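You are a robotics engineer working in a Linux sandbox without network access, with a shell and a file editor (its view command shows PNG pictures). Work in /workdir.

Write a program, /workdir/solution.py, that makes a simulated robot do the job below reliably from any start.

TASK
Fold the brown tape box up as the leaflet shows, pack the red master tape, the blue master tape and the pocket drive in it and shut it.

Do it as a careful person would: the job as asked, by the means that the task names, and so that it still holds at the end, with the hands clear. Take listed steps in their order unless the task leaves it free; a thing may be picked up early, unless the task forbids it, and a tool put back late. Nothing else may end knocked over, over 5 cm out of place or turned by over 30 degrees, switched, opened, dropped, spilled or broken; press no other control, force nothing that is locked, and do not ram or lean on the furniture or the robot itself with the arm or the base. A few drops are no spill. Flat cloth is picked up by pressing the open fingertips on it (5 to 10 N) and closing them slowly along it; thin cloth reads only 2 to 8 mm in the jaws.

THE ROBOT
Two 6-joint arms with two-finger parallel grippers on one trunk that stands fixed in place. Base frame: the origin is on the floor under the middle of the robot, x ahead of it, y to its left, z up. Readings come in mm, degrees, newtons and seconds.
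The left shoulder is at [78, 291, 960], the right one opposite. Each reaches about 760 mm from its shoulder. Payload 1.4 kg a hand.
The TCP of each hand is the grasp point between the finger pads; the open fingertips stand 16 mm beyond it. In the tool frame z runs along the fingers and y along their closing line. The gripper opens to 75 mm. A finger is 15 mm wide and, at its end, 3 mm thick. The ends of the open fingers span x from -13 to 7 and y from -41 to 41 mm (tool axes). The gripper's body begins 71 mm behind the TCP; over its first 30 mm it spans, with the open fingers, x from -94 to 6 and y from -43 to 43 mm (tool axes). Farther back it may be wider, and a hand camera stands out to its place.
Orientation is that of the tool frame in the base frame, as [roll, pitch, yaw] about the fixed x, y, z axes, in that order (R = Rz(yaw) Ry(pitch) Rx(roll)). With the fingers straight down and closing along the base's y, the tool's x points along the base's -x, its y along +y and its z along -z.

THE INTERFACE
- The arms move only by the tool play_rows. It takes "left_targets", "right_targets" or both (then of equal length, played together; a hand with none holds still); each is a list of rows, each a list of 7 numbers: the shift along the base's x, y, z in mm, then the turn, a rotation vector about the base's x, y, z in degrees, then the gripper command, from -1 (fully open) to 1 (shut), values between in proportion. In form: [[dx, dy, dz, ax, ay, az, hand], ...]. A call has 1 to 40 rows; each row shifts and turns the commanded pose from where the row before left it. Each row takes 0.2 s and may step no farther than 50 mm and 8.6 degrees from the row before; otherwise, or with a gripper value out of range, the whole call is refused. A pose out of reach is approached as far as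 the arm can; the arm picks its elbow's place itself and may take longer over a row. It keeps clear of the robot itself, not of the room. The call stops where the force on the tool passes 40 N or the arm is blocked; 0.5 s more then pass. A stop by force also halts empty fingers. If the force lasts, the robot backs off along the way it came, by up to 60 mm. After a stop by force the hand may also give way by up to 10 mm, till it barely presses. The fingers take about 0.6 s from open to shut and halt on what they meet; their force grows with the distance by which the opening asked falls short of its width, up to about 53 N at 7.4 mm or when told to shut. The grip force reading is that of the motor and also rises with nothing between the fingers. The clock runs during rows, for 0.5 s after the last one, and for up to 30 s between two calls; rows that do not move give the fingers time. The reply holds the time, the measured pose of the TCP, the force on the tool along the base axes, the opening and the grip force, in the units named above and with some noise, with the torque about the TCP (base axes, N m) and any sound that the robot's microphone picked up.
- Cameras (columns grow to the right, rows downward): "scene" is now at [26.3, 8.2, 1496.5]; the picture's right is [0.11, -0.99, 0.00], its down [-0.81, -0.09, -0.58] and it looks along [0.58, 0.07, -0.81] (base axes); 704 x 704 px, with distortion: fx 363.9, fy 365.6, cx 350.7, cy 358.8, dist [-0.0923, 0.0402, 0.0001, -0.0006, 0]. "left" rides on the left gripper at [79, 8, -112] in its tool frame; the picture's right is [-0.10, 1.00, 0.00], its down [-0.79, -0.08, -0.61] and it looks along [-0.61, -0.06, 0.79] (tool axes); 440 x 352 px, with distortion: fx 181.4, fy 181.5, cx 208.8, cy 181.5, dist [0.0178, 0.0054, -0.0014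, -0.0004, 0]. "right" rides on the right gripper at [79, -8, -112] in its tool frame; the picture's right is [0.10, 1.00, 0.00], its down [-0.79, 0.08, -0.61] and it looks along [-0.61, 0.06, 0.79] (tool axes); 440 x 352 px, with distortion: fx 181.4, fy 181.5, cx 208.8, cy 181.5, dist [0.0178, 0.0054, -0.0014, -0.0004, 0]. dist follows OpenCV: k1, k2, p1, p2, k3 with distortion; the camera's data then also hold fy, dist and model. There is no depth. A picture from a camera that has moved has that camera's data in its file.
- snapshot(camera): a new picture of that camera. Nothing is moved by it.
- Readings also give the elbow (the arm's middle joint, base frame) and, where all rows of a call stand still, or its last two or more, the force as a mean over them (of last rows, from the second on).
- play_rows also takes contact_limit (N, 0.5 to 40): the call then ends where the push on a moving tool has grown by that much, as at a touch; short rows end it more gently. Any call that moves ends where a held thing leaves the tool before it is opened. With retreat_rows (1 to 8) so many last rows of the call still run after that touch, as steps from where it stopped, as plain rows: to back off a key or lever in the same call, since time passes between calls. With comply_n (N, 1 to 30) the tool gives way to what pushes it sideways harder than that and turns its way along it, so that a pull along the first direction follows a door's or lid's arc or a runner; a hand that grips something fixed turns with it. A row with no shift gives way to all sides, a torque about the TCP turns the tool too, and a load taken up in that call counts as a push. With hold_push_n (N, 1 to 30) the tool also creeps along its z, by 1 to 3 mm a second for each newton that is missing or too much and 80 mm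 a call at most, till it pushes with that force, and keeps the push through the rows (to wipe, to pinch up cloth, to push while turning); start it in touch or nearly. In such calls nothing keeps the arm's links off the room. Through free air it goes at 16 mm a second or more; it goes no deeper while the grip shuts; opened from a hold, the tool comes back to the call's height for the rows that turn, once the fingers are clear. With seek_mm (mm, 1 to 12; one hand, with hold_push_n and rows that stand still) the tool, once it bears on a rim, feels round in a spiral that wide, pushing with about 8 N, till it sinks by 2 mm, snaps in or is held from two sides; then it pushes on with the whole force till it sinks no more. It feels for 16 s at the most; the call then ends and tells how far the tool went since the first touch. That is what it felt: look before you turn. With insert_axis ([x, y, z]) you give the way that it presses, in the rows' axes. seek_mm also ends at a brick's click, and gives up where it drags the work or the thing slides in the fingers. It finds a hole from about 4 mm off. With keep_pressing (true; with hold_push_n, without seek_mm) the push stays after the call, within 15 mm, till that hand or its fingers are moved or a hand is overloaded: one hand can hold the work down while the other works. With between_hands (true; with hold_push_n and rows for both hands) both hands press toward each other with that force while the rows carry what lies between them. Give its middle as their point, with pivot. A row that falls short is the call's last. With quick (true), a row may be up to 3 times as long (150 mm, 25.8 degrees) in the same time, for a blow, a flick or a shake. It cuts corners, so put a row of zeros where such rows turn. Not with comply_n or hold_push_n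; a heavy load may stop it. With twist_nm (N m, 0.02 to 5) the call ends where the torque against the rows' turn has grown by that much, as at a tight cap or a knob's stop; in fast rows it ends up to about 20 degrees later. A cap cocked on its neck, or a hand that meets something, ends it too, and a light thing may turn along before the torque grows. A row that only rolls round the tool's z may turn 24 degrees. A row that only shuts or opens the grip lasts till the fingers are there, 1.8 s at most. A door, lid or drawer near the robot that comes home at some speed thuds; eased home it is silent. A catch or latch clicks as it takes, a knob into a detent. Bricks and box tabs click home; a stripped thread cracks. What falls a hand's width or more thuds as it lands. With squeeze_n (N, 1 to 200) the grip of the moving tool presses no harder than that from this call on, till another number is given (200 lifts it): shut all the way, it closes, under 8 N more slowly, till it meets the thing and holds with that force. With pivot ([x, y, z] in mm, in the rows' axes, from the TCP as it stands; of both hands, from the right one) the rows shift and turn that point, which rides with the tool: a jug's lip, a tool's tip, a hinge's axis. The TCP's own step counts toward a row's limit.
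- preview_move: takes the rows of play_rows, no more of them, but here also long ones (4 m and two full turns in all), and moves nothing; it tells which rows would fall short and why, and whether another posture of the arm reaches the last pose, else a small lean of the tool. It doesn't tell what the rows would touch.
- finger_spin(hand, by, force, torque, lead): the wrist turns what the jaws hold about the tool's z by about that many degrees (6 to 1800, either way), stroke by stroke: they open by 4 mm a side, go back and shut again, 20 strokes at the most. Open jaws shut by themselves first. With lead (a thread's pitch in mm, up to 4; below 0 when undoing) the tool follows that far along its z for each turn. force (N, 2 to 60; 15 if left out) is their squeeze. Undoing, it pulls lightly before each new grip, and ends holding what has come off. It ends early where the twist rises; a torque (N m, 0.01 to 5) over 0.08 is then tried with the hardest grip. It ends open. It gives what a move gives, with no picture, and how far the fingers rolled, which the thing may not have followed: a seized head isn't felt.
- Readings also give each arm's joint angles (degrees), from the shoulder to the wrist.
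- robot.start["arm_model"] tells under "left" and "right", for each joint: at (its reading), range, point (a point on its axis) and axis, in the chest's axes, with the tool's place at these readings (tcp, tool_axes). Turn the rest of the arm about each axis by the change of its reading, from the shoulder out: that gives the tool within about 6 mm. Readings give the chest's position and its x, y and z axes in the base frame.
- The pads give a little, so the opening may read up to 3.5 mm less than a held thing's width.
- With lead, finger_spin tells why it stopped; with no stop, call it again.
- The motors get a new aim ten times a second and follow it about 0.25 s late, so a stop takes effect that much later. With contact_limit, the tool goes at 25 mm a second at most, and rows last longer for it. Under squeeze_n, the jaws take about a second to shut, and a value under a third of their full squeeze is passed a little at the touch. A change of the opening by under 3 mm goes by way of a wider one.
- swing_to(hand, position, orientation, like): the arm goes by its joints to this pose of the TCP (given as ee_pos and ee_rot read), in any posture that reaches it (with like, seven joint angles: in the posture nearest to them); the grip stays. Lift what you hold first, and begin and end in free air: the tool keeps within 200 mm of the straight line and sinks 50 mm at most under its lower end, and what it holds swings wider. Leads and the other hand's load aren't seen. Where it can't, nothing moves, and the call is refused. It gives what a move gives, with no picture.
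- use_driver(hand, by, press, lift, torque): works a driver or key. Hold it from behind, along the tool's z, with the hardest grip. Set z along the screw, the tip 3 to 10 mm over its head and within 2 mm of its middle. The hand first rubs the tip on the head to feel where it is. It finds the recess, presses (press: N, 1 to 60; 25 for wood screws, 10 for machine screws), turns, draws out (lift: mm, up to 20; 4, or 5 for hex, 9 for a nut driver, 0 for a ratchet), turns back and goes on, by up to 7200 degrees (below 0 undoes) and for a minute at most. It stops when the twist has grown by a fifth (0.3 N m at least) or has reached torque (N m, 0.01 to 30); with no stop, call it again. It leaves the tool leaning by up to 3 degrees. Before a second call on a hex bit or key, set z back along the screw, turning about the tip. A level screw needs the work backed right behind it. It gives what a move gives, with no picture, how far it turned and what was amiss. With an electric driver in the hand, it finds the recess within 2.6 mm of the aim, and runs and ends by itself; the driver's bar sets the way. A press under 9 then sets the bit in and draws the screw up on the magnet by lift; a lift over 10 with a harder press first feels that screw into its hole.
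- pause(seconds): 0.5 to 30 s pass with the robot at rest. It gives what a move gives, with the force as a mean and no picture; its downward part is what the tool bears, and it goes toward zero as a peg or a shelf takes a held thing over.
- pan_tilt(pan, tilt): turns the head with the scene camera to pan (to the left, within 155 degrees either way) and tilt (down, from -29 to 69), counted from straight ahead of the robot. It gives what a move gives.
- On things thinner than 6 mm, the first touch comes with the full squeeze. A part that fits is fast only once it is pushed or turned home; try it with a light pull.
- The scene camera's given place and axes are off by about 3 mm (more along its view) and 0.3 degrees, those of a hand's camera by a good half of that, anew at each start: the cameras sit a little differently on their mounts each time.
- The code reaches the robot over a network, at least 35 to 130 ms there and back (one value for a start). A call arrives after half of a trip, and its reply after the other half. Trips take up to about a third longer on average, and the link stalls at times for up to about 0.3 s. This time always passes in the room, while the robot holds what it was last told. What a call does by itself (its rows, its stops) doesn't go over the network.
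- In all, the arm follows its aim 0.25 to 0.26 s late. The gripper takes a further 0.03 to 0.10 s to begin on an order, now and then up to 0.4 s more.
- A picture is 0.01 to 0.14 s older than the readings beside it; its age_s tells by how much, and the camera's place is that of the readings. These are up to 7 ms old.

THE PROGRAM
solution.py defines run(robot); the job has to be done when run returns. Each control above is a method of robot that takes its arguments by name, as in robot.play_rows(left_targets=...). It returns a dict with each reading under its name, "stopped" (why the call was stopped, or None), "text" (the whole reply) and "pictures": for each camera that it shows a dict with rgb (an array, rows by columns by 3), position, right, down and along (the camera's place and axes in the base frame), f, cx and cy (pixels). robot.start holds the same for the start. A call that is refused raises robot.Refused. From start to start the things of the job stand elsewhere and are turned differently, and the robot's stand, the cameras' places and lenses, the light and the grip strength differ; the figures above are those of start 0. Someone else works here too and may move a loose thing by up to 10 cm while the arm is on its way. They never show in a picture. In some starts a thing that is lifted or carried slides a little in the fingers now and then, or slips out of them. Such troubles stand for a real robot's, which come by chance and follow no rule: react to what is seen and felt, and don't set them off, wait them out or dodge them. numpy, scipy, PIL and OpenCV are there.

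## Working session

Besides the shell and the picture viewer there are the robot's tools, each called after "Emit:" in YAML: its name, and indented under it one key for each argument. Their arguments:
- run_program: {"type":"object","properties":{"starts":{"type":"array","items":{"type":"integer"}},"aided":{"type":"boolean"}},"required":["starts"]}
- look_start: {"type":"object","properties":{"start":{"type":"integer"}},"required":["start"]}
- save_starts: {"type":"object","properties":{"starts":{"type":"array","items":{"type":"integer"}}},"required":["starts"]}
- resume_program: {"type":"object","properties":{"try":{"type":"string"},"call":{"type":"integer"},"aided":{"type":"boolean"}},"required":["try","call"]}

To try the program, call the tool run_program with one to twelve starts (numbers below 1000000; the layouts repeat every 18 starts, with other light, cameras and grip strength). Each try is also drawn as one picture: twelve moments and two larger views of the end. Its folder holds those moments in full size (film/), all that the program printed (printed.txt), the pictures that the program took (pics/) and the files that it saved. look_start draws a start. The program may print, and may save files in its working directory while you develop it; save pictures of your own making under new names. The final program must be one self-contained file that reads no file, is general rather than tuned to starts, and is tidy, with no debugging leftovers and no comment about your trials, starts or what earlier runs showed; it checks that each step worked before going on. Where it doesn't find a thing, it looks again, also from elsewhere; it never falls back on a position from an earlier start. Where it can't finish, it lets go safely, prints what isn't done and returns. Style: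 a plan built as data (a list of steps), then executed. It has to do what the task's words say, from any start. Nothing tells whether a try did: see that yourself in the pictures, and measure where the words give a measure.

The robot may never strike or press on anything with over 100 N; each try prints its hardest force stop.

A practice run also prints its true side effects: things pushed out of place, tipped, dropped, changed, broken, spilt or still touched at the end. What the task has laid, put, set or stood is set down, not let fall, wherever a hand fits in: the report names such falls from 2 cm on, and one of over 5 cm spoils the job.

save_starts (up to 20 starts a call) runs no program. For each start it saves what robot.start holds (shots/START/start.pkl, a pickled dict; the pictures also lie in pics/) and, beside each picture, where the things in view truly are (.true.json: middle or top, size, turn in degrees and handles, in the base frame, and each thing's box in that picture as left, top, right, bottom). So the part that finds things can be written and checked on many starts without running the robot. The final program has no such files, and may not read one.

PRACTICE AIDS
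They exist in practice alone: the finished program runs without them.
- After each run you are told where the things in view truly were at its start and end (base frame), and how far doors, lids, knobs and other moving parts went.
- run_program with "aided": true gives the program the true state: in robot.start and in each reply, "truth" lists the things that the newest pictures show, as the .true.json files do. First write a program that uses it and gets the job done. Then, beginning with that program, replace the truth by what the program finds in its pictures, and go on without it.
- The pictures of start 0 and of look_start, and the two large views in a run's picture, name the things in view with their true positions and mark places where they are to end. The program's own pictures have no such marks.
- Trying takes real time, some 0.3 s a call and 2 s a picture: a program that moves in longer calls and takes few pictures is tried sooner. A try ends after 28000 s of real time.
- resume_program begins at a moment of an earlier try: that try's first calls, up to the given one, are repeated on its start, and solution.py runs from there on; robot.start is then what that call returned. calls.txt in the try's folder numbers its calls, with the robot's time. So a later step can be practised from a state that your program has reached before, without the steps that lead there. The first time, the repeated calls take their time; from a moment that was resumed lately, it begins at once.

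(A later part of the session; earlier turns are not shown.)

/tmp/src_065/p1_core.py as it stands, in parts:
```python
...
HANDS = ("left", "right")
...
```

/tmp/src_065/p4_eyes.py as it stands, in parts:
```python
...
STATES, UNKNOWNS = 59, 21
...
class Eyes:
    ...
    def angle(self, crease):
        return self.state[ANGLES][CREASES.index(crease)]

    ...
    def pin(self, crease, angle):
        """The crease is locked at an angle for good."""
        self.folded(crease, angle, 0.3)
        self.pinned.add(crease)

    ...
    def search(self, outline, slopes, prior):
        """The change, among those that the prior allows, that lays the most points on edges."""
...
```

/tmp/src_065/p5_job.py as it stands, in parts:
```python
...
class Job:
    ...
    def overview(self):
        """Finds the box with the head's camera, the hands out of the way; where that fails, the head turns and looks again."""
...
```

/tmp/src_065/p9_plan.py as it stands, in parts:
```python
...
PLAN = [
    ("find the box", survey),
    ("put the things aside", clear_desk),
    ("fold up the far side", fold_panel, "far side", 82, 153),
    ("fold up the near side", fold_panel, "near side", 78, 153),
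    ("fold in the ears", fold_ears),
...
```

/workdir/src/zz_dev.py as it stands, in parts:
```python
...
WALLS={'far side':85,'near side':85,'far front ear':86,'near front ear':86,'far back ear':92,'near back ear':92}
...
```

Emit:
resume_program:
  try: "068_start202"
  call: 294
  aided: true

```text
start 202: the program ran to its end; ended at 602 s after 32 calls; force stops 0; side effects: none; picture: runs/069_start202/film.png
truly, at the start (base frame, mm): brown tape box middle [394.0, 42.0, 752.0], turned 13.0 degrees; master tape middle [416.0, -272.0, 758.0], turned -10.0 degrees; brown tape box inside top [394.0, 43.0, 753.0], turned 13.0 degrees; master tape middle [473.0, -385.0, 758.0], turned -96.0 degrees; pocket drive middle [329.0, -387.0, 758.0], turned -90.0 degrees; brown tape box left side middle [280.0, 16.0, 752.0], turned to -0.0 degrees (shut 90.0, open 0.0); brown tape box left front ear middle [306.0, -103.0, 752.0], turned to -0.0 degrees (shut 90.0, open 0.0); brown tape box left back ear middle [253.0, 135.0, 752.0], turned to -0.0 degrees (shut 90.0, open 0.0); brown tape box front wall middle [420.0, -78.0, 752.0], turned to -0.0 degrees (shut 90.0, open 0.0); brown tape box wall top middle [427.0, -106.0, 752.0], turned to -0.0 degrees (shut 90.0, open 0.0); brown tape box inner wall middle [433.0, -134.0, 752.0], turned to 0.0 degrees (shut 90.0, open 0.0); brown tape box back wall middle [367.0, 161.0, 752.0], turned to -0.1 degrees (shut 90.0, open 0.0); brown tape box right side middle [508.0, 67.0, 752.0], turned to -0.0 degrees (shut 90.0, open 0.0); brown tape box right front ear middle [535.0, -52.0, 752.0], turned to -0.0 degrees (shut 90.0, open 0.0); brown tape box left lid wing middle [237.0, 256.0, 752.0],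 turned to 0.0 degrees (shut 90.0, open 0.0); brown tape box right back ear middle [482.0, 186.0, 752.0], turned to -0.0 degrees (shut 90.0, open 0.0)
truly, at the end (base frame, mm): brown tape box middle [399.0, 126.0, 751.0], turned 6.0 degrees; master tape middle [416.0, -272.0, 758.0], turned -10.0 degrees; brown tape box inside top [399.0, 128.0, 753.0], turned 6.0 degrees; master tape middle [473.0, -385.0, 758.0], turned -96.0 degrees; pocket drive middle [329.0, -387.0, 758.0], turned -90.0 degrees; brown tape box left lid wing middle [266.0, 355.0, 752.0], turned to 0.1 degrees (shut 90.0, open 0.0); brown tape box lid flap middle [361.0, 475.0, 752.0], turned to 0.3 degrees (shut 90.0, open 0.0); brown tape box lid middle [373.0, 364.0, 752.0], turned to -0.0 degrees (shut 90.0, open 0.0); brown tape box left back ear middle [324.0, 210.0, 780.0], turned to 93.4 degrees (shut 90.0, open 0.0); brown tape box back wall middle [386.0, 247.0, 752.0], turned to 0.0 degrees (shut 90.0, open 0.0); brown tape box right lid wing middle [479.0, 379.0, 752.0], turned to 0.0 degrees (shut 90.0, open 0.0); brown tape box right back ear middle [454.0, 225.0, 780.0], turned to 90.8 degrees (shut 90.0, open 0.0); brown tape box left side middle [306.0, 115.0, 777.0], turned to 84.6 degrees (shut 90.0, open 0.0)
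truly, parts that move: brown tape box left side turns from 90 (shut) to 0 (open) degrees: -0 at the start, -0 to 146.8 on the way, 84.6 at the end; brown tape box left front ear turns from 90 (shut) to 0 (open) degrees: -0 at the start, -23.8 to 151.4 on the way, 86.1 at the end; brown tape box left back ear turns from 90 (shut) to 0 (open) degrees: -0 at the start, -24.1 to 164.5 on the way, 93.4 at the end; brown tape box front wall turns from 90 (shut) to 0 (open) degrees: -0 at the start, -2.4 to 91.5 on the way, 51.4 at the end; brown tape box wall top turns from 90 (shut) to 0 (open) degrees: -0 at the start, -0.2 to 76.2 on the way, 42.3 at the end; brown tape box inner wall turns from 90 (shut) to 0 (open) degrees: 0 at the start, 0 to 111.6 on the way, 65 at the end; brown tape box back wall turns from 90 (shut) to 0 (open) degrees: -0.1 at the start, -1.5 to 1.1 on the way, 0 at the end; brown tape box right side turns from 90 (shut) to 0 (open) degrees: -0 at the start, -0 to 144.9 on the way, 84.7 at the end
trouble: the box is not where it was
Not done: roll and lock the front wall (the box is not where it was).
```

```bash
cd /workdir; cat runs/069_start202/log.txt; ls runs/069_start202/pics/*.png | xargs -n1 basename | tr '\n' ' '
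```

```text
#0 ===== resume t=559 box(399,126,0)6/0 nBE=93 fBE=91 nS=85
#1 resumed 
#4 desk 260.0
#7 look l    0.73 0.79 s7 n382 d[5.1 4.2 0.6] WT:-0/42 IW:-0/65 FW:-0/52
#9 look r FAILED   0.33 0.63 s4 n267 d[5.1 4.2 0.6] WT:-0/42 IW:-0/65 FW:-0/52
#9 look r FAILED   0.35 0.63 s3 n268 d[5.1 4.2 0.6] WT:-0/42 IW:-0/65 FW:-0/52
#12 look l    0.68 0.73 s4 n212 d[4.1 4.9 0. ] WT:-0/42 IW:-0/65 FW:-0/52 fS:74/85
#14 look r FAILED   0.21 0.33 s1 n127 d[4.1 4.9 0. ] WT:-0/42 IW:-0/65 FW:-0/52 fS:74/85
#14 look r FAILED   0.22 0.31 s1 n131 d[4.1 4.9 0. ] WT:-0/42 IW:-0/65 FW:-0/52 fS:74/85
#17 ===== roll and lock the front wall t=582 
#20 look r FAILED   0.50 0.54 s9 n329 d[4.5 3.8 0.5] WT:-0/42 IW:-0/65 FW:-0/52
#20 look r FAILED   0.45 0.52 s7 n324 d[4.5 3.8 0.5] WT:-0/42 IW:-0/65 FW:-0/52
#22 look s    0.77 0.76 s0 n412 d[4.8 3.7 0.6] WT:-0/42 IW:-0/65 FW:-0/52
#24 look r    0.51 0.54 s9 n327 d[4.1 3.7 0.3] WT:-0/42 IW:-0/65 FW:-0/52
#27 look l FAILED   0.39 0.67 s9 n239 d[4.1 3.7 0.3] WT:-0/42 IW:-0/65 FW:-0/51
#27 look l FAILED   0.41 0.68 s6 n237 d[4.1 3.7 0.3] WT:-0/42 IW:-0/65 FW:-0/51
#29 look s FAILED   0.41 0.51 s2 n150 d[4.1 3.7 0.3] WT:-0/42 IW:-0/65 FW:-0/51
#29 look s FAILED   0.42 0.51 s1 n150 d[4.1 3.7 0.3] WT:-0/42 IW:-0/65 FW:-0/51
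#29 TROUBLE the box is not where it was WT=42 IW=65 nFE=86 FW=51 fS=85 
#32 END 
#32 wall 28 sim 601.8
337_scene.png 338_scene.png 341_scene.png 344_left.png 346_right.png 349_left.png 351_right.png 354_scene.png 357_right.png 359_scene.png 361_right.png 364_left.png 366_scene.png 
```

```bash
cd /workdir && cat >> src/zz_dev.py <<'E'
SPRUNG={**WALLS,'front wall':52,'wall top':42,'inner wall':65}
E
dev/mk.sh 'OVERRIDE=0;GO_ON=False;resume(5,SPRUNG);STOP=2;ATTEMPTS=1'; python3 - <<'E'
import re
t=open('/workdir/runs/061_start147/log.txt').read()
i=t.index('roll and lock');j=t.index('=====',i);print(t[i:j])
t=open('/workdir/runs/067_start193/log.txt').read()
i=t.index('roll and lock');j=t.index('=====',i);print(t[i:j])
E
```

```text
roll and lock the front wall t=461 
#233   moved box(400,125,0)0/0 
#240 lifted l want [-64 -96  58] is [-62 -94  57] F [-2  2 -1] w2 box(400,123,21)0/9 nFE=90 
#241 under r want [ -10 -188   12] is [ -10 -191    9] F [ 0 -1  0] w0 box(392,130,21)3/10 nFE=87 FW=0 
#245 look l    0.56 0.69 s4 n207 d[-1.6  1.1  1.5] 
#247 square l want [-35  45   1] is [-42  52   2] F [-2  0 26] w57 box(393,134,0)3/0 nS=92 FW=6 WT=3 IW=2 
#249 f[0. 0.] r want [ -10 -100   79] is [ -9 -91  90] F [-1 -3  0] w62 box(394,134,0)3/0 nFE=90 FW=90 WT=6 IW=5 fFE=90 
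#250 f[ 0. -3.] r want [ -10 -100   79] is [-10 -93  81] F [ 0 -2  3] w62  
#251   hinge error 8
#251 d95 r29 m170 o0 r want [ -10 -106   79] is [ -9 -96  82] F [-1 -3  3] w62 WT=8 
#252 d109 r28 m170 o-1 r want [-10 -90  78] is [-10 -90  80] F [-1 -6  1] w62 WT=16 IW=12 
#253 d121 r26 m170 o-1 r want [-10 -84  76] is [ -9 -84  77] F [-3 -7  5] w62 WT=28 fFE=92 
#254 d136 r25 m170 o-1 r want [-10 -79  74] is [ -9 -80  73] F [-1 -5  4] w61 nFE=96 WT=42 fFE=94 
#255 d154 r24 m170 o-0 r want [-10 -75  69] is [ -9 -75  67] F [ 1 -3  4] w59 nFE=98 WT=56 fFE=96 
#256 d165 r23 m170 o0 r want [-10 -71  62] is [ -9 -73  62] F [-1 -4  6] w57 WT=64 IW=13 
#257 d174 r24 m170 o2 r want [-10 -66  58] is [ -9 -72  59] F [-1 -5  7] w54 nFE=97 WT=67 IW=17 
#258 d181 r25 m170 o4 r want [-10 -63  54] is [ -9 -70  56] F [-1 -6  8] w54 box(394,135,0)3/0 WT=69 IW=24 
#259 d193 r44 m170 o5 r want [-10 -61  51] is [-10 -51  47] F [3 0 4] w53 nFE=90 WT=72 IW=35 fS=87 fFE=94 
#260 f[0. 0.] r want [-10 -99  38] is [  -9 -103   30] F [-1 -2  4] w43 WT=74 IW=48 fFE=92 
#261 f[0. 1.] r want [-10 -99  24] is [  -9 -103   19] F [3 0 5] w35 FW=88 WT=78 IW=68 fFE=89 
#262 f[0. 1.] r want [-10 -99  14] is [  -9 -102   18] F [-1 -4  5] w28 IW=77 
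#263   (the held thing left the tool;)
#264 f[0. 1.] r want [-10 -99  10] is [  -9 -101   18] F [ 2 -2  4] w21 box(395,135,0)3/0 FW=89 IW=85 fS=88 
#265 f[ 0. -1.] r want [-10 -99  10] is [  -9 -101   15] F [ 1 -2  5] w21 WT=80 fFE=91 
#266 shut r want [-10 -99  10] is [  -8 -100   16] F [ 1 -2  2] w8 WT=68 IW=112 
#270 shut r want [-10 -99  10] is [  -8 -100   14] F [-1 -5  3] w9 WT=76 IW=104 
#274 shut r want [-10 -99  10] is [  -8 -100   13] F [-1 -5  0] w8 WT=80 IW=100 fFE=90 ['heard: click, click']
#276 off r want [-10 -94 118] is [-12 -94 117] F [3 2 1] w26  
#289 top r want [-10 -81  48] is [-10 -84  45] F [ 1  2 17] w0 box(398,135,0)3/0  
#293 
roll and lock the front wall t=426 
#217   moved box(403,128,1)0/0 
#224 lifted l want [-64 -95  58] is [-64 -94  57] F [-1  0 -1] w2 box(400,124,20)0/9 nFE=90 
#225 under r want [ -10 -188   12] is [  -8 -191    9] F [ 1 -1 -1] w0 box(390,134,21)4/10 nFE=86 
#234 square l want [-35  45   1] is [-40  49   1] F [-2  1 25] w54 box(390,138,0)4/0 nS=91 FW=6 WT=3 IW=2 
#236 f[0. 0.] r want [ -10 -100   79] is [ -9 -93  89] F [-3 -5  1] w62 nFE=90 FW=90 WT=9 IW=7 fFE=90 
#237 f[ 0. -3.] r want [ -10 -100   79] is [ -9 -93  86] F [-1 -4  3] w62  
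#238 f[ 0. -5.] r want [ -10 -100   79] is [ -9 -95  79] F [ 1 -3  4] w62 WT=11 
#239   hinge error 5
#239 d95 r27 m170 o0 r want [ -10 -103   79] is [ -9 -97  80] F [-1 -5  4] w62  
#240 d106 r27 m170 o-0 r want [-10 -91  78] is [-10 -92  79] F [-4 -8  2] w62 nFE=99 WT=17 IW=11 fS=84 fFE=95 
#241 d118 r24 m170 o-0 r want [-10 -86  77] is [ -9 -88  76] F [-2 -7  2] w62 nFE=101 WT=28 fFE=96 
#242 d134 r24 m170 o0 r want [-10 -82  75] is [-10 -82  72] F [ 0 -6  3] w60 WT=41 
#243 d154 r24 m170 o1 r want [-10 -77  70] is [-10 -76  66] F [-1 -6  4] w54 WT=57 
#244 d171 r23 m170 o1 r want [-10 -72  63] is [ -9 -73  60] F [-1 -5  5] w48 WT=70 fFE=98 
#245 d189 r30 m170 o3 r want [-10 -65  56] is [-10 -66  52] F [-3 -6  6] w44 nFE=96 WT=84 IW=13 fS=89 
#246 f[0. 0.] r want [-10 -99  38] is [ -11 -104   31] F [-1 -2  6] w40 nFE=91 WT=98 IW=21 fFE=91 
#247   (the held thing left the tool;)
#248 f[0. 1.] r want [-10 -99  24] is [ -11 -104   25] F [-3 -4  8] w33 box(391,138,0)4/0 IW=40 
#249   (the held thing left the tool;)
#250 f[0. 0.] r want [-10 -99  14] is [ -11 -103   22] F [ 0 -3  7] w28 IW=51 
#251 f[ 0. -1.] r want [-10 -99  14] is [ -11 -103   17] F [ 1 -2  6] w28 IW=56 
#252 f[ 0. -2.] r want [-10 -99  10] is [ -11 -101   16] F [-1 -6  7] w23 WT=94 IW=65 
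#253 f[ 0. -3.] r want [-10 -99  10] is [ -11 -102   16] F [-4 -8  8] w23  
#254 f[ 0. -4.] r want [-10 -99  10] is [ -11 -102   16] F [-1 -4 10] w23 IW=66 
#255 shut r want [-10 -99  10] is [ -10 -104   18] F [ 2 -3  3] w8 WT=69 IW=111 
#259 shut r want [-10 -99  10] is [ -10 -103   16] F [-1 -6  3] w9 WT=82 IW=99 ['heard: click, click']
#261 off r want [-10 -94 118] is [-14 -96 112] F [-3 -3 -1] w26  
#274 top r want [-10 -81  48] is [-11 -84  44] F [ 1  2 16] w0 box(393,138,1)4/0 WT=89 IW=90 
#278 
```

Emit:
resume_program:
  try: "068_start202"
  call: 294
  aided: true

```text
start 202: the program ran to its end; ended at 621 s after 40 calls; force stops 0; side effects: none; picture: runs/070_start202/film.png
truly, at the start (base frame, mm): brown tape box middle [394.0, 42.0, 752.0], turned 13.0 degrees; master tape middle [416.0, -272.0, 758.0], turned -10.0 degrees; brown tape box inside top [394.0, 43.0, 753.0], turned 13.0 degrees; master tape middle [473.0, -385.0, 758.0], turned -96.0 degrees; pocket drive middle [329.0, -387.0, 758.0], turned -90.0 degrees; brown tape box left side middle [280.0, 16.0, 752.0], turned to -0.0 degrees (shut 90.0, open 0.0); brown tape box left front ear middle [306.0, -103.0, 752.0], turned to -0.0 degrees (shut 90.0, open 0.0); brown tape box left back ear middle [253.0, 135.0, 752.0], turned to -0.0 degrees (shut 90.0, open 0.0); brown tape box front wall middle [420.0, -78.0, 752.0], turned to -0.0 degrees (shut 90.0, open 0.0); brown tape box wall top middle [427.0, -106.0, 752.0], turned to -0.0 degrees (shut 90.0, open 0.0); brown tape box inner wall middle [433.0, -134.0, 752.0], turned to 0.0 degrees (shut 90.0, open 0.0); brown tape box back wall middle [367.0, 161.0, 752.0], turned to -0.1 degrees (shut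 90.0, open 0.0); brown tape box right side middle [508.0, 67.0, 752.0], turned to -0.0 degrees (shut 90.0, open 0.0); brown tape box right front ear middle [535.0, -52.0, 752.0], turned to -0.0 degrees (shut 90.0, open 0.0); brown tape box left lid wing middle [237.0, 256.0, 752.0], turned to 0.0 degrees (shut 90.0, open 0.0); brown tape box right back ear middle [482.0, 186.0, 752.0], turned to -0.0 degrees (shut 90.0, open 0.0)
truly, at the end (base frame, mm): brown tape box middle [396.0, 152.0, 752.0], turned 6.0 degrees; master tape middle [416.0, -272.0, 758.0], turned -10.0 degrees; brown tape box inside top [396.0, 154.0, 753.0], turned 6.0 degrees; master tape middle [473.0, -385.0, 758.0], turned -96.0 degrees; pocket drive middle [329.0, -387.0, 758.0], turned -90.0 degrees; brown tape box left lid wing middle [265.0, 383.0, 752.0], turned to 0.1 degrees (shut 90.0, open 0.0); brown tape box lid flap middle [361.0, 502.0, 752.0], turned to 0.3 degrees (shut 90.0, open 0.0); brown tape box lid middle [372.0, 390.0, 751.0], turned to 0.0 degrees (shut 90.0, open 0.0); brown tape box left back ear middle [322.0, 237.0, 780.0], turned to 93.3 degrees (shut 90.0, open 0.0); brown tape box back wall middle [384.0, 274.0, 752.0], turned to -0.0 degrees (shut 90.0, open 0.0); brown tape box right lid wing middle [478.0, 405.0, 752.0], turned to 0.0 degrees (shut 90.0, open 0.0); brown tape box left side middle [303.0, 143.0, 777.0], turned to 84.6 degrees (shut 90.0, open 0.0); brown tape box right back ear middle [452.0, 251.0, 780.0], turned to 90.7 degrees (shut 90.0, open 0.0)
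truly, parts that move: brown tape box left side turns from 90 (shut) to 0 (open) degrees: -0 at the start, -0 to 91.9 on the way, 84.6 at the end; brown tape box left front ear turns from 90 (shut) to 0 (open) degrees: -0 at the start, -0 to 89.5 on the way, 85.9 at the end; brown tape box left back ear turns from 90 (shut) to 0 (open) degrees: -0 at the start, -0 to 93.4 on the way, 93.3 at the end; brown tape box front wall turns from 90 (shut) to 0 (open) degrees: -0 at the start, -0 to 85.6 on the way, 52.7 at the end; brown tape box wall top turns from 90 (shut) to 0 (open) degrees: -0 at the start, -2.8 to 42.5 on the way, 12.1 at the end; brown tape box inner wall turns from 90 (shut) to 0 (open) degrees: 0 at the start, 0 to 124.4 on the way, 72.1 at the end; brown tape box back wall turns from 90 (shut) to 0 (open) degrees: -0.1 at the start, -1.3 to 0.1 on the way, -0 at the end; brown tape box right side turns from 90 (shut) to 0 (open) degrees: -0 at the start, -0 to 88.3 on the way, 84.7 at the end
trouble: card is jammed in the jaws
Not done: roll and lock the front wall (card is jammed in the jaws).
```

```bash
cd /workdir; cat runs/070_start202/log.txt
```

```text
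#0 ===== resume t=559 box(399,126,0)6/0 nBE=93 fBE=91 nS=85
#1 resumed 
#4 desk 260.0
#9 look r    0.56 0.81 s2 n206 d[4.3 6.1 1. ] 
#17 ===== roll and lock the front wall t=582 
#22 square l want [-35  45   1] is [-42  49   3] F [-2 -1 24] w57 nS=92 WT=42 IW=65 nFE=89 FW=52 fFE=86 fS=85 
#27 f[0. 0.] r want [ -10 -116   36] is [ -8 -98  47] F [-3 -2  0] w58 FW=86 fFE=89 
#28 f[-1. -2.] r want [ -10 -116   36] is [ -8 -98  47] F [-1 -2  0] w58  
#29 f[-2. -3.] r want [ -10 -116   36] is [ -10 -105   41] F [ 3 -1  0] w58 FW=73 fFE=87 
#30 f[-3. -4.] r want [ -10 -108   39] is [ -12 -106   34] F [ 1 -1  0] w58 FW=66 
#31 f[-3. -3.] r want [-10 -99  40] is [ -12 -102   31] F [-2 -3  0] w58 FW=70 
#32 f[-3. -2.] r want [-10 -99  40] is [ -12 -101   33] F [-2 -3  0] w58 FW=72 
#33 f[-3. -1.] r want [-10 -99  40] is [ -12 -100   33] F [ 1 -2  0] w58 FW=74 
#34 f[0. 0.] r want [-10 -99  38] is [-12 -96  32] F [-2  0  7] w44 WT=-1 IW=119 FW=81 fFE=88 fS=87 
#35 f[0. 1.] r want [-10 -99  24] is [-11 -92  32] F [2 1 9] w44 WT=-3 IW=123 
#35 TROUBLE card is jammed in the jaws  
#38   anchor refused right
#39 END box(396,152,1)6/0 nS=85
#39 wall 44 sim 621.0
```

```bash
cd /workdir && cat > dev/roll.py <<'E'
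import re,sys,glob
for a in sys.argv[1:]:
  for f in sorted(glob.glob('/workdir/runs/%s/log.txt'%a)):
    cur={};out=[]
    for l in open(f):
        cur.update({k:int(v) for k,v in re.findall(r'(\w+)=(-?\d+)',l)})
        m=re.search(r' d(\d+) r(\d+) m(\d+) o(-?\d+) r want.*F \[\s*(-?\d+)\s+(-?\d+)\s+(-?\d+)\]',l)
        if 'hinge error' in l: out.append('h'+l.split()[-1])
        if m and int(m[1])>140: out.append('d%s r%s %d/%d e%d,%d s%d,%d |'%(m[1],m[2],cur['WT'],cur['IW'],cur['nFE']-90,cur['fFE']-90,cur['nS']-90,cur['fS']-90))
        if ' f[' in l and re.search(r'-99 +38\]',l): out.append('f %d/%d'%(cur['WT'],cur['IW']))
        if ' shut r ' in l: out.append('S%d'%cur['WT'])
        if ' top r ' in l: out.append('T%d'%cur['WT'])
    print(f.split('/')[-2][:3],f.split('/')[-2][9:],*out)
E
python3 dev/roll.py 060_start118 061_start147 060_start138 064_start7 063_start13 060_start137; echo; python3 dev/roll.py '063_start1[0-2]' '063_start[0259]' 067_start185
```

```text
060 118 h8 d145 r25 44/12 e0,4 s2,-6 | d164 r24 60/12 e0,7 s2,-6 | d177 r25 67/15 e0,7 s2,-6 | d189 r34 69/28 e0,7 s2,-4 | h9 d154 r33 57/17 e0,-1 s1,-6 | d176 r28 67/25 e0,-1 s1,-6 | d196 r34 74/28 e0,4 s1,-3 | f 40/16 f 40/16 f 40/16 S2 S-2 S-2 S-2 h10 d154 r34 44/28 e0,4 s1,-7 | d179 r28 56/37 e0,3 s1,-7 | d198 r34 65/42 e0,5 s1,-4 | f 70/52 S68 S71 S73 S75 T81
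061 147 h8 d154 r24 56/12 e8,6 s2,-5 | d165 r23 64/13 e8,6 s2,-5 | d174 r24 67/17 e7,6 s2,-5 | d181 r25 69/24 e7,6 s2,-5 | d193 r44 72/35 e0,4 s2,-3 | f 74/48 S68 S76 S80 T80 T78
060 138 h4 d154 r23 57/10 e16,7 s2,-6 | d164 r22 61/14 e12,9 s2,-6 | d169 r23 65/15 e3,9 s2,-6 | d175 r22 68/18 e0,9 s2,-6 | d190 r39 71/32 e0,5 s2,-4 | f 74/54 f 74/54 f 74/54 f 75/59 f 75/59 f 75/59 S71 S81 T83
064 7 h6 d157 r22 53/11 e18,9 s2,-6 | d167 r22 60/11 e16,9 s2,-6 | d174 r22 64/14 e8,9 s2,-6 | d179 r22 67/18 e0,9 s2,-6 | d183 r25 67/22 e0,9 s2,-6 | d195 r39 70/34 e0,5 s2,-4 | f 78/54 f 78/54 f 78/54 S70 S82 T84 T88
063 13 h4 d151 r23 51/10 e0,7 s2,-7 | d161 r23 60/10 e0,7 s2,-7 | d167 r23 65/12 e0,7 s2,-7 | d172 r24 68/14 e0,7 s2,-5 | d174 r25 70/16 e0,7 s2,-5 | d179 r28 70/21 e0,7 s2,-5 | d191 r39 72/34 e0,4 s2,-3 | f 75/60 f 79/55 f 79/57 S70 S79 S79 T85
060 137 h7 d145 r23 57/12 e10,7 s2,-5 | d160 r23 68/12 e10,8 s2,-5 | d171 r22 75/14 e8,8 s2,-3 | d186 r35 88/11 e6,6 s2,0 | f 98/23 f 63/72 f 56/74 f 56/74 S69 S76 S81 T81

063 10 h10 d150 r25 44/11 e6,4 s2,-5 | d165 r25 61/11 e6,6 s2,-5 | d179 r25 77/10 e6,8 s2,-3 | d197 r38 96/10 e3,4 s2,0 | f 98/17 S71 S82 T86
063 11 h4 d153 r22 60/11 e18,9 s2,-6 | d159 r22 63/11 e18,9 s2,-6 | d164 r22 66/13 e18,9 s2,-6 | d169 r23 70/13 e13,9 s2,-6 | d171 r23 72/13 e11,9 s2,-4 | d176 r23 72/15 e11,9 s2,-4 | d186 r29 83/15 e8,9 s2,-1 | d200 r37 98/13 e4,4 s2,1 | f 98/24 S69 S80 T89
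063 12 h3 d151 r23 51/10 e17,8 s2,-6 | d165 r22 63/10 e17,8 s2,-6 | d171 r23 65/13 e16,8 s2,-6 | d175 r23 68/13 e14,8 s2,-5 | d180 r23 70/16 e14,8 s2,-5 | d182 r23 71/18 e12,8 s2,-5 | d184 r24 71/18 e11,8 s2,-5 | d184 r24 74/18 e11,8 s2,-5 | d183 r26 74/18 e11,8 s2,-3 | d189 r28 78/18 e11,8 s2,-3 | d190 r29 80/18 e11,8 s2,-2 | d192 r28 81/18 e11,8 s2,-2 | d196 r28 87/18 e8,8 s2,0 | f 98/24 f 98/24 f 98/24 S70 S78 S83 T87
063 0 h10 d149 r24 46/11 e0,1 s2,-3 | d165 r24 62/11 e2,3 s2,-3 | d182 r24 80/11 e2,3 s2,-3 | d199 r38 98/11 e2,2 s2,0 | f 98/20 S72 S81 T87
063 2 h1 d152 r39 50/12 e3,3 s1,-4 | d164 r37 61/12 e0,3 s1,-4 | d180 r30 83/12 e0,-1 s1,-4 | f 90/22 S71 S81 T85
063 5 h3 d150 r23 60/11 e12,9 s1,-4 | d165 r29 69/13 e12,9 s1,-4 | d182 r29 84/11 e5,7 s1,-1 | f 98/18 S71 S80 T85
063 9 h4 d143 r22 47/10 e20,8 s1,-9 | d149 r21 49/13 e22,8 s1,-9 | d152 r21 51/13 e22,8 s1,-9 | d162 r21 59/13 e22,8 s1,-7 | d167 r21 62/15 e20,8 s1,-7 | d173 r21 66/15 e18,8 s1,-5 | d176 r21 68/17 e15,8 s1,-5 | d180 r22 70/17 e14,8 s1,-5 | d181 r23 72/17 e12,8 s1,-4 | d186 r34 78/17 e8,10 s1,-2 | f 98/24 f 98/34 f 98/34 S70 S80 T85
067 185 h2 d148 r23 60/9 e12,12 s2,-2 | d156 r25 66/13 e5,5 s2,-2 | d159 r24 68/13 e0,2 s2,-2 | d165 r24 70/19 e0,2 s2,-2 | d178 r29 72/28 e0,2 s2,-2 | d210 r41 89/40 e0,1 s2,-2 | f 96/40 f 96/44 f 96/42 S70 S81 T90 T94
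```

```bash
cd /workdir && sed -n 1216,1438p solution.py; python3 - <<'E'
import glob,re
for f in sorted(glob.glob('/workdir/runs/06[347]_*/log.txt')):
    t=open(f).read();i=t.index('fold up the far side');j=t.index('=====',i)
    print(f.split('/')[-2][9:],[ (m[1],m[2]) for m in re.finditer(r'over from (\d+).*?fS=(\d+)',t[i:j])], re.findall(r'fS=(\d+)',t[i:t.index('hinge error')])[-3:],end='; ')
E
```

```text
    job.eyes.moved(spread=30.0)
    return True


# ---------------------------------------------------------------- folding panels up

PUSH, SEAT, LOW, STEEP = 20.0, 13.0, 20.0, 52.0
# For each panel: a place on its crease, its width, the hand's spin, and the hand's greatest leans in lifting it and in pressing it over.
PINCHES = {"far side": ((91.5, 10, 0), 51.5, -90, (53, 48)), "near side": ((-91.5, -10, 180), 51.5, -90, (53, 48)),
           "far wing": ((86.5, 255, 0), 43.5, -90, (53, 35)), "near wing": ((-86.5, 255, 180), 43.5, -90, (43, 35)),
           "flap": ((-20, 331, 90), 40.0, 0, (53, 35))}


def rest_angle(bend):
    """The angle to which a crease springs back."""
    return 0.63 * (bend - 14)


class Pinch:
    """Folds a panel with one hand: one fingertip presses the card inside the crease, the other takes the panel's edge."""

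    def __init__(self, job, crease):
        self.job, self.rig, self.hand, self.crease = job, job.rig, "left", crease
        self.bias, self.slips, self.relief = 0.0, 0, 0.0
        self.spot, self.span, self.spin, self.leans = PINCHES[crease]

    def goal(self, inset, tilt, width, order, push=0.0, inward=0.0, outer=0.0, height=0.0, box=None, **timing):
        """The inner fingertip stands inset from the crease; the hand leans inward by tilt."""
        box, push = box or self.job.box, min(push, max(SEAT, push - self.relief))
        frame, upright = box.child(*self.spot), box.axes @ rz(self.spin) @ DOWN
        out, along = frame.axes[:, 0], frame.axes[:, 1]
        tips = [fingertip(side * np.sign(upright[:, 1] @ out), width) for side in (-1, 1)]
        return Goal(frame.at(-inset, 0, height), turn(-tilt * along) @ upright, order, tips[0],
                    [(tips[0], -push * Z - inward * out), (tips[1], -outer * Z)], **timing)

    def lookout(self, angle):
        """From where the hand's camera tells best how steep the panel stands."""
        return self.goal(15 if angle < STEEP else 60, 0, OPEN, OPEN, height=72)

    def lean(self, box, steep=False):
        """How far the hand can lean in a stroke on a low or a steep panel with the box at a place; 0 if it cannot work there."""
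        can = lambda inset, tilt, width, push: self.rig.exerts(self.hand, self.goal(inset, tilt, width, width, push, box=box))
        if not all(can(inset, -3, OPEN, push) for inset in (19, 50) for push in (0, PUSH)):
            return 0.0
        return next((tilt for tilt in np.arange(self.leans[steep], 26, -2.0)
                     if (steep or can(21, tilt, 50, 12)) and can(50, tilt if steep else min(tilt, 35), 30, PUSH + 2)), 0.0)

    def station(self):
        """The pose of the box for this panel, far enough from the robot's body to leave some room for slipping."""
        poses = [self.job.station(self.crease) + shift * X for shift in range(0, 61, 4)]
        return next((pose for pose in poses if self.lean(on_table(pose - 14 * X))), poses[0])

    def well_placed(self, station):
        box = self.job.box
        on_desk = min(box.child(*self.spot).origin[0] - 4, box.at(0, 70)[0] - 30) > self.job.desk_edge
        turnable = max(self.job.eyes.angle(name) for name in ("far side", "near side")) > 70
        near = np.all(np.abs(self.job.eyes.pose - station) < (50, 75, 24 if turnable else 90))
        return on_desk and near and self.lean(box) >= max(27, self.lean(on_table(station)) - 6)

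    def width_for(self, inset, bend, tilt):
        """The opening at which the outer finger holds the panel at an angle, by its edge or, farther on, by its face."""
        if bend <= 90 + tilt:
            return self.span * cosd(bend - tilt) + inset * cosd(tilt) + 1.5 * sind(bend - 2 * tilt)
        return (inset * sind(bend) + 1.5 * cosd(bend) + 1.5) / sind(bend - tilt)

    def stroke(self, angle, final):
        """Bends a panel on from the angle at which it stands; gives the angles at which it may stand afterwards."""
        inset = min(22 + angle / 2, self.span + 2, OPEN - 6 - self.span * cosd(angle) - 6 * np.clip((angle - 15) / 30, 0, 1))
        inset = min(inset, 20.0) if angle < LOW else inset
        tilt = max(27.0, self.lean(self.job.box, bool(angle >= STEEP)) - self.relief)
        self.seat(inset, 4.0 * (angle < 8))
        outcomes = (self.pry if angle < LOW else self.lift if angle < STEEP else self.press_over)(angle, inset, tilt, final)
        self.leave(inset if angle >= LOW else 8.0)
        return outcomes

    def seat(self, inset, outer):
        """Stands the inner fingertip on the card; where it lands amiss, it is raised and aimed anew."""
        rig, hand, crease = self.rig, self.hand, self.job.box.child(*self.spot)
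        at = lambda height, push=0.0, **more: self.goal(inset + self.bias, -3, OPEN, OPEN, push, height=height, **more)
        rig.aim(hand, at(72), at(28, pace=16.0), at(14, pace=7.0), squeeze=200)
        for tries_left in (2, 1, 0):
            rig.go(hand, at(0, pace=5.0), at(0, SEAT, outer=outer, rows=3))
            miss = crease.local(rig.where(hand, at(0).point))[0] + inset
            self.seated = (round(miss), round(self.bias), 2 - tries_left)  # DEV
            if abs(miss) < 3.5 or not tries_left:
                return
            rig.go(hand, at(0, rows=2), at(16, pace=8.0))
            self.bias = np.clip(self.bias + 0.8 * miss, -9, 9)
            rig.go(hand, at(14, rows=2))

    def pry(self, angle, inset, tilt, _):
        """Pinches a flat panel's edge and raises it by leaning the hand; after each slip the fingertips bear on harder."""
        rig, hand, reach, order = self.rig, self.hand, self.span * cosd(angle) - 2, 24.0
        push, inward = PUSH + min(6, 1.5 * self.slips), min(6.5, 3.5 + self.slips)
        shut = self.goal(inset, -3, inset + reach, order, push - 3, inward - 2, 3.0 * (angle < 8))
        rig.goal[hand] = rig.goal[hand].but(opening=order)
        rig.go(hand, shut.but(rows=3), shut.but(rows=1), squeeze=10)
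        slack = np.clip(rig.width(hand) - reach, 0, 26)
        inset = -self.job.box.child(*self.spot).local(rig.where(hand, self.goal(0, 0, rig.width(hand), order).point))[0]
        trace = ['%.0f/%.0f' % (slack, inset)]  # DEV

        def leaning(lean):
            late = np.interp(lean, (24, 45), (0, 1))
            return self.goal(inset - 0.6 * late * slack, lean, reach + (1 - late) * slack, order,
                             push + late * (12 - push), inward * (1 - 0.7 * late), pace=6.8)
        for leans, squeeze in (((-3, 7, 16), 12), ((24, (24 + tilt) / 2, tilt, tilt, tilt), 14)):
            rig.go(hand, *map(leaning, leans), squeeze=squeeze)
            trace.append('w%.0f F%s a%.0f' % (rig.width(hand), rig.force(hand).round().astype(int), REC.truth.get(self.crease, {}).get('now', 0)))  # DEV
            held = rig.width(hand) > order + 6
            if not held:
                break
        if held:
            rig.go(hand, leaning(tilt).but(rows=10))
        self.slips += not held
        say('  pry from %.0f tilt %.0f:' % (angle, tilt), *trace, self.seated, REC.angles())  # DEV
        rig.goal[hand] = self.goal(inset - 0.6 * slack, leans[-1], rig.width(hand), rig.width(hand), 10)
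        return rest_angle(tilt + angle + 6) + vec(0, -8, 8) if held else vec(angle + 4, angle + 14)

    def lift(self, angle, inset, tilt, final):
        """Squeezes a slanting panel's edge lightly and raises it by leaning the hand; the jaws follow it as it comes up."""
        rig, hand, way = self.rig, self.hand, []
        order = max(6.0, self.width_for(inset, min(final, 148), tilt))
        shut = self.goal(inset, -3, inset + self.span * cosd(angle), order, SEAT, 1)
        rig.goal[hand] = rig.goal[hand].but(opening=order)
        rig.go(hand, shut.but(rows=3), shut.but(rows=1), squeeze=11)
        w0 = rig.width(hand)  # DEV
        for lean in np.linspace(-3, tilt, 2 + int(tilt / 8)):
            bend = lean + np.degrees(np.arcsin(min(0.96, sind(angle) + inset / self.span * sind(lean))))
            way.append(self.goal(inset, lean, self.width_for(inset, bend, lean), order, np.interp(lean, (10, 40), (18, 12)), 1, pace=6.8))
        rig.go(hand, way[0].but(rows=2), *way[1:], way[-1].but(rows=3), squeeze=11)
        rig.go(hand, way[-1].but(rows=10))
        rig.goal[hand] = self.goal(inset, tilt, rig.width(hand), rig.width(hand), 10)
        say('  lift from %.0f tilt %.0f: w %.0f>%.0f' % (angle, tilt, w0, rig.width(hand)), self.seated, REC.angles())  # DEV
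        if rig.width(hand) > order + 6:
            bend = tilt + max(10, np.degrees(np.arccos(min(1, (rig.width(hand) + 4) / self.span))))
            return 0.6 * (bend - 13) + vec(0, -8, 8)
        return vec(angle + 4, angle + 14, 72)

    def press_over(self, angle, inset, tilt, final):
        """Pushes a steep panel over to final degrees with the outer finger."""
        rig, hand, way = self.rig, self.hand, []
        for bend in np.r_[np.linspace(angle + 10, 75 + tilt, 5), np.linspace(min(final, 90 + tilt), final, 4)]:
            lean = np.clip(bend - 65, 0, tilt)
            width = min(OPEN, self.width_for(inset, bend, lean))
            way.append(self.goal(inset, lean, width, width - 1, PUSH - 1, 4.5, pace=7.0))
        rig.go(hand, *way, squeeze=16)
        rig.go(hand, way[-1].but(rows=20))
        say('  over from %.0f tilt %.0f w %.0f/%.0f' % (angle, tilt, rig.width(hand), way[-1].opening), self.seated, rig.force(hand).round(), REC.angles())  # DEV
        rest = max(angle, rest_angle(final - 5))
        return np.linspace(rest, angle, 1 + int(np.ceil((rest - angle) / 10)))

    def leave(self, inset):
        """Opens the jaws as the hand comes upright, so that the panel springs back freely."""
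        tilt = np.degrees(np.arccos(-self.rig.goal[self.hand].axes[2, 2]))
        self.rig.go(self.hand, self.goal(inset, tilt / 2, OPEN, OPEN, 6.0, rows=6, pace=11.0),
                    self.goal(inset, 0, OPEN, OPEN, rows=2, pace=14.0), self.goal(inset, -3, OPEN, OPEN, height=9),
                    self.goal(inset, -3, OPEN, OPEN, height=72), squeeze=200)


def bend_ears_back(job, side):
    """A side that is pressed over brings its ears down on the blank, which bends them back a little."""
    for name in EARS:
        if PANELS[name][0] == side:
            job.eyes.folded(name, -6, 5.0)


def fold_panel(job, crease, target, final):
    """Bends a panel over, stroke by stroke and in the end to final degrees, until it stays at an angle when let go.

    After a stroke that was stopped, the next ones push and lean a little less.
    """
    pinch, eyes = Pinch(job, crease), job.eyes
    station, full_strokes = pinch.station(), 0
    for _ in range(24):
        bring_box(job, station, lambda: pinch.well_placed(station))
        if crease not in job.guesses[0]:
            job.guesses = [{crease: max(0.0, eyes.angle(crease))}]
        lookout = job.guesses[0][crease]
        job.approach(pinch.hand, lambda: pinch.lookout(lookout), from_above=True)
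        angle = max(0.0, eyes.angle(crease))
        if angle >= target - 3 * max(0, full_strokes - 1):
            return
        if pinch.lean(job.box):
            try:
                outcomes = pinch.stroke(angle, final + 3 * min(2, full_strokes))
                full_strokes += angle >= STEEP
                if angle >= STEEP:
                    bend_ears_back(job, crease)
            except Stopped as error:
                say('  stopped', str(error)[20:70], REC.angles())  # DEV
                outcomes, pinch.relief = np.arange(angle, 92, 10.0), min(6.0, pinch.relief + 2)
            job.expect(*[{crease: outcome} for outcome in outcomes])
    raise Trouble("the %s does not stay up" % crease)


# For each ear: the signs of its x and y, how far it is turned, and the least angle at which it has to stay.
EARS = {"far back ear": (1, 1, 173, 85), "near back ear": (-1, 1, 165, 85), "far front ear": (1, -1, 152, 76), "near front ear": (-1, -1, 152, 76)}


def fold_ears(job):
    """Turns the ears in, one hand holding the blank down, and once more those that spring back too far."""
    for more, leeway in ((0, 0), (6, 0), (6, 8), (0, 8)):
        names = [name for name, (*_, least) in EARS.items() if job.eyes.angle(name) < least - leeway]
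        say('  ears', {SHORT[name]: round(job.eyes.angle(name)) for name in EARS}, REC.angles())  # DEV
        if not names:
            return
        bring_box(job, job.station("walls"))
        hold_down(job, "right", -190, 17, 42)
        for name in names:
            side, end, target, _ = EARS[name]
            fold_ear(job, name, side, end, target + more)
        lift_off(job.rig, "right", 50)
        job.overview()
    raise Trouble("the ears do not stay in")


def fold_ear(job, crease, side, end, target):
    """Grips an ear and turns it round its crease; side and end are the signs of its x and y."""
    rig, hand = job.rig, "left"
    sense, arm = side * end, 46.0 if side > 0 or end > 0 else 34.0

    def goal(angle, opening, height=28.0):
        place = vec(side * 92, end * 93.5, height) + rz(sense * angle) @ Y * end * arm
0 [('82', '136'), ('79', '149')] ['88', '90', '87']; 10 [('72', '146')] ['85', '90', '85']; 11 [('77', '122')] ['84', '90', '84']; 12 [('78', '145')] ['89', '85', '84']; 13 [('77', '142')] ['83', '90', '83']; 147 [('78', '145')] ['91', '86', '83']; 156 [('75', '143')] ['83', '90', '84']; 161 [('73', '143')] ['83', '90', '84']; 162 [('82', '136'), ('79', '150')] ['89', '88', '86']; 2 [('73', '148')] ['82', '90', '86']; 5 [('73', '135'), ('77', '148')] ['85', '90', '86']; 9 [('72', '138')] ['81', '90', '81']; 1 [('73', '146')] ['85', '89', '85']; 3 [('53', '139'), ('81', '147')] ['87', '90', '87']; 4 [('76', '144')] ['85', '82', '85']; 6 [('76', '146')] ['89', '85', '82']; 7 [('75', '143')] ['85', '90', '84']; 8 [('76', '146')] ['90', '86', '84']; 185 [('76', '122'), ('80', '148')] ['87', '90', '88']; 193 [('73', '142')] ['85', '90', '86']; 
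```

```bash
cd /workdir && python3 dev/roll.py '05[79]_*' '06[0-47]_*' | python3 -c "
import sys,re,collections
R=collections.defaultdict(list)
for l in sys.stdin:
    s=re.search(r's-?\d+,(-?\d+)',l);f=re.search(r' f (\d+)/',l)
    if s and f: R[int(s[1])].append(int(f[1]))
for k in sorted(R): print(90+k,sorted(R[k]))
"; grep -n "far side\|near side" src/p9_plan.py
```

```text
74 [79]
79 [74]
80 [75, 88, 96, 97, 97, 98]
81 [73, 98, 98, 98, 98]
82 [98, 98, 98, 98, 98, 98]
83 [50, 75, 98, 98, 98, 98]
84 [40, 63, 74, 78, 80, 95, 97, 97, 97, 97, 98, 98, 98, 98, 98, 98, 98, 98, 98, 98, 99]
85 [72, 74, 75, 90, 98, 98, 98, 98, 98]
86 [25, 73, 74, 90, 98, 98, 98, 98, 98]
87 [75, 98, 98]
88 [87, 91, 96, 98, 98]
8:    ("fold up the far side", fold_panel, "far side", 82, 153),
9:    ("fold up the near side", fold_panel, "near side", 78, 153),
```

```bash
cd /workdir && cat dev/ed.py | head -20; cat >> src/zz_dev.py <<'E'
BENCH={147:'061',118:'060',138:'060',7:'064',13:'063',185:'067',9:'063',2:'063',193:'067',0:'063'}
def restored(job,title):
    folder='/workdir/runs/%s_start%d/'%(BENCH[START],START);t=open(folder+'log.txt').read();n=int(re.search(r'#(\d+) ===== '+title,t)[1])
    V=sum([pickle.load(open(f,'rb')) for f in sorted(glob.glob(folder+'views*.pkl'))],[]);d=[d for d in V if d['n']<=n and 'found' in d][-1]
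    job.eyes.state[:]=d['state'];job.eyes.covariance=d['cov'].astype(float)+1e-6*np.eye(STATES);job.desk_edge=float(re.search(r'desk (\d+)',t)[1])
    if 'roll' not in title: [job.eyes.pin(c,job.eyes.angle(c)) for c in ('wall top','inner wall')]
    job.rig.adrift.update(HANDS);job.overview()
def bench(title):
    k=next(i for i,s in enumerate(PLAN) if s[0].startswith(title));PLAN[:k]=[('resume',restored,title)]
E
for p in 061_start147 060_start118 060_start138 064_start7 063_start13 067_start185 063_start9 063_start2 067_start193 063_start0; do echo $p $(grep -o "^#[0-9]* ===== \(roll\|pack the red\)" runs/$p/log.txt); done; sed -n 358,400p src/p6_fold.py
```

```text
def sub(f,a,b,n=1):
    s=open(f).read(); assert a in s,(f,a); open(f,'w').write(s.replace(a,b,n))
def between(f,a,b,new):
    s=open(f).read(); i=s.index(a); j=s.index(b,i) if b else len(s); open(f,'w').write(s[:i]+new+s[j:])
S='/workdir/src/';C=S+'p1_core.py';R=S+'p2_rig.py';B=S+'p3_box.py';Ey=S+'p4_eyes.py';J=S+'p5_job.py';F=S+'p6_fold.py';I=S+'p7_items.py';L=S+'p8_lid.py';P=S+'p9_plan.py';D=S+'zz_dev.py'
061_start147 #225 ===== roll #509 ===== pack the red
060_start118 #227 ===== roll
060_start138 #226 ===== roll
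064_start7 #236 ===== roll #477 ===== pack the red
063_start13 #210 ===== roll
067_start185 #331 ===== roll #591 ===== pack the red
063_start9 #294 ===== roll
063_start2 #228 ===== roll
067_start193 #209 ===== roll #439 ===== pack the red
063_start0 #281 ===== roll


def bend_over(job, bent):
    """Cranks the inner wall over the ears, pushing square to it wherever it has got to; says whether it lies level.

    The fingertip stays close to the wall's top, or else the inner crease gives way first and the tabs end too high.
    At the end it slides out toward the tabs. The first push, against the ears, tells where the wall truly stands.
    """
    rig, box = job.rig, job.box
    tip = lambda: box.local(rig.where("right", rig.goal["right"].point))
    rig.go("right", rig.goal["right"].but(force=rig.goal["right"].force + 2 * box.axes @ upright_from(180 + bent), rows=3))
    rise = tip()[2] - WALL_TOP[2]
    felt = np.clip(tip()[1] - WALL_TOP[1] - (rise * sind(bent + 5) - 4) / cosd(bent + 5), -12, 12)
    error = 4 + (felt - 4) * cosd(bent) ** 2
    hinge, moment, outward, last = WALL_TOP + error * Y, 170.0, 0.0, 0.0
    job.eyes.state[POSE][:2] += 0.7 * error * box.axes[:2, 1]
    say('  hinge error %.0f' % error)  # DEV
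    for _ in range(18):
        _, y, z = tip() - hinge
        radius, angle = np.hypot(y, z), atan2d(z, -y) % 360
        direction = angle + np.degrees(4 / radius)
        tell(job, 'right', 'd%.0f r%.0f m%.0f o%.0f' % (direction, radius, moment, outward))  # DEV
        if direction > 194 or (direction > 180 and radius > 29):
            return radius < 55
        wanted = np.interp(direction, (160, 180), (26, 35))
        moment, last = moment + 35 * (direction < min(last + 4, 180)), direction
        outward = np.clip(0.5 * outward + 0.3 * (wanted - radius), -2, 7)
        push = min(moment / radius, np.interp(direction, (170, 185), (12, 7)))
        width = np.interp(direction, (112, 172), (62, 43))
        point = fingertip(1, width + 3)
        place = hinge + (radius + np.clip(wanted - radius, -4, 8)) * upright_from(min(angle + 13, 183))
        force = push * upright_from(direction + 95) + outward * upright_from(direction + 5)
        rig.go("right", Goal(box.at(*place), box.axes @ rx(np.interp(direction, (90, 180), (35, 13))) @ DOWN, width, point,
                             [(point, box.axes @ force)], pace=8.0, rows=2))
    return last > 174


def catch_front(job, wall):
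    """Pushes a front wall that has sprung back upright again with the outer finger, the other one over the inner wall."""
    def pushing(angle, force, lift=0.0):
        outer, normal = fingertip(-1, 58), vec(0, sind(angle), cosd(angle))
        place = vec(-10, -97 - 39 * cosd(angle) - lift, 1.5 + 39 * sind(angle) + lift) - 2 * normal
        return Goal(job.box.at(*place), job.box.axes @ rx(np.interp(angle, (50, 90), (48, 22))) @ DOWN, 58, outer,
```

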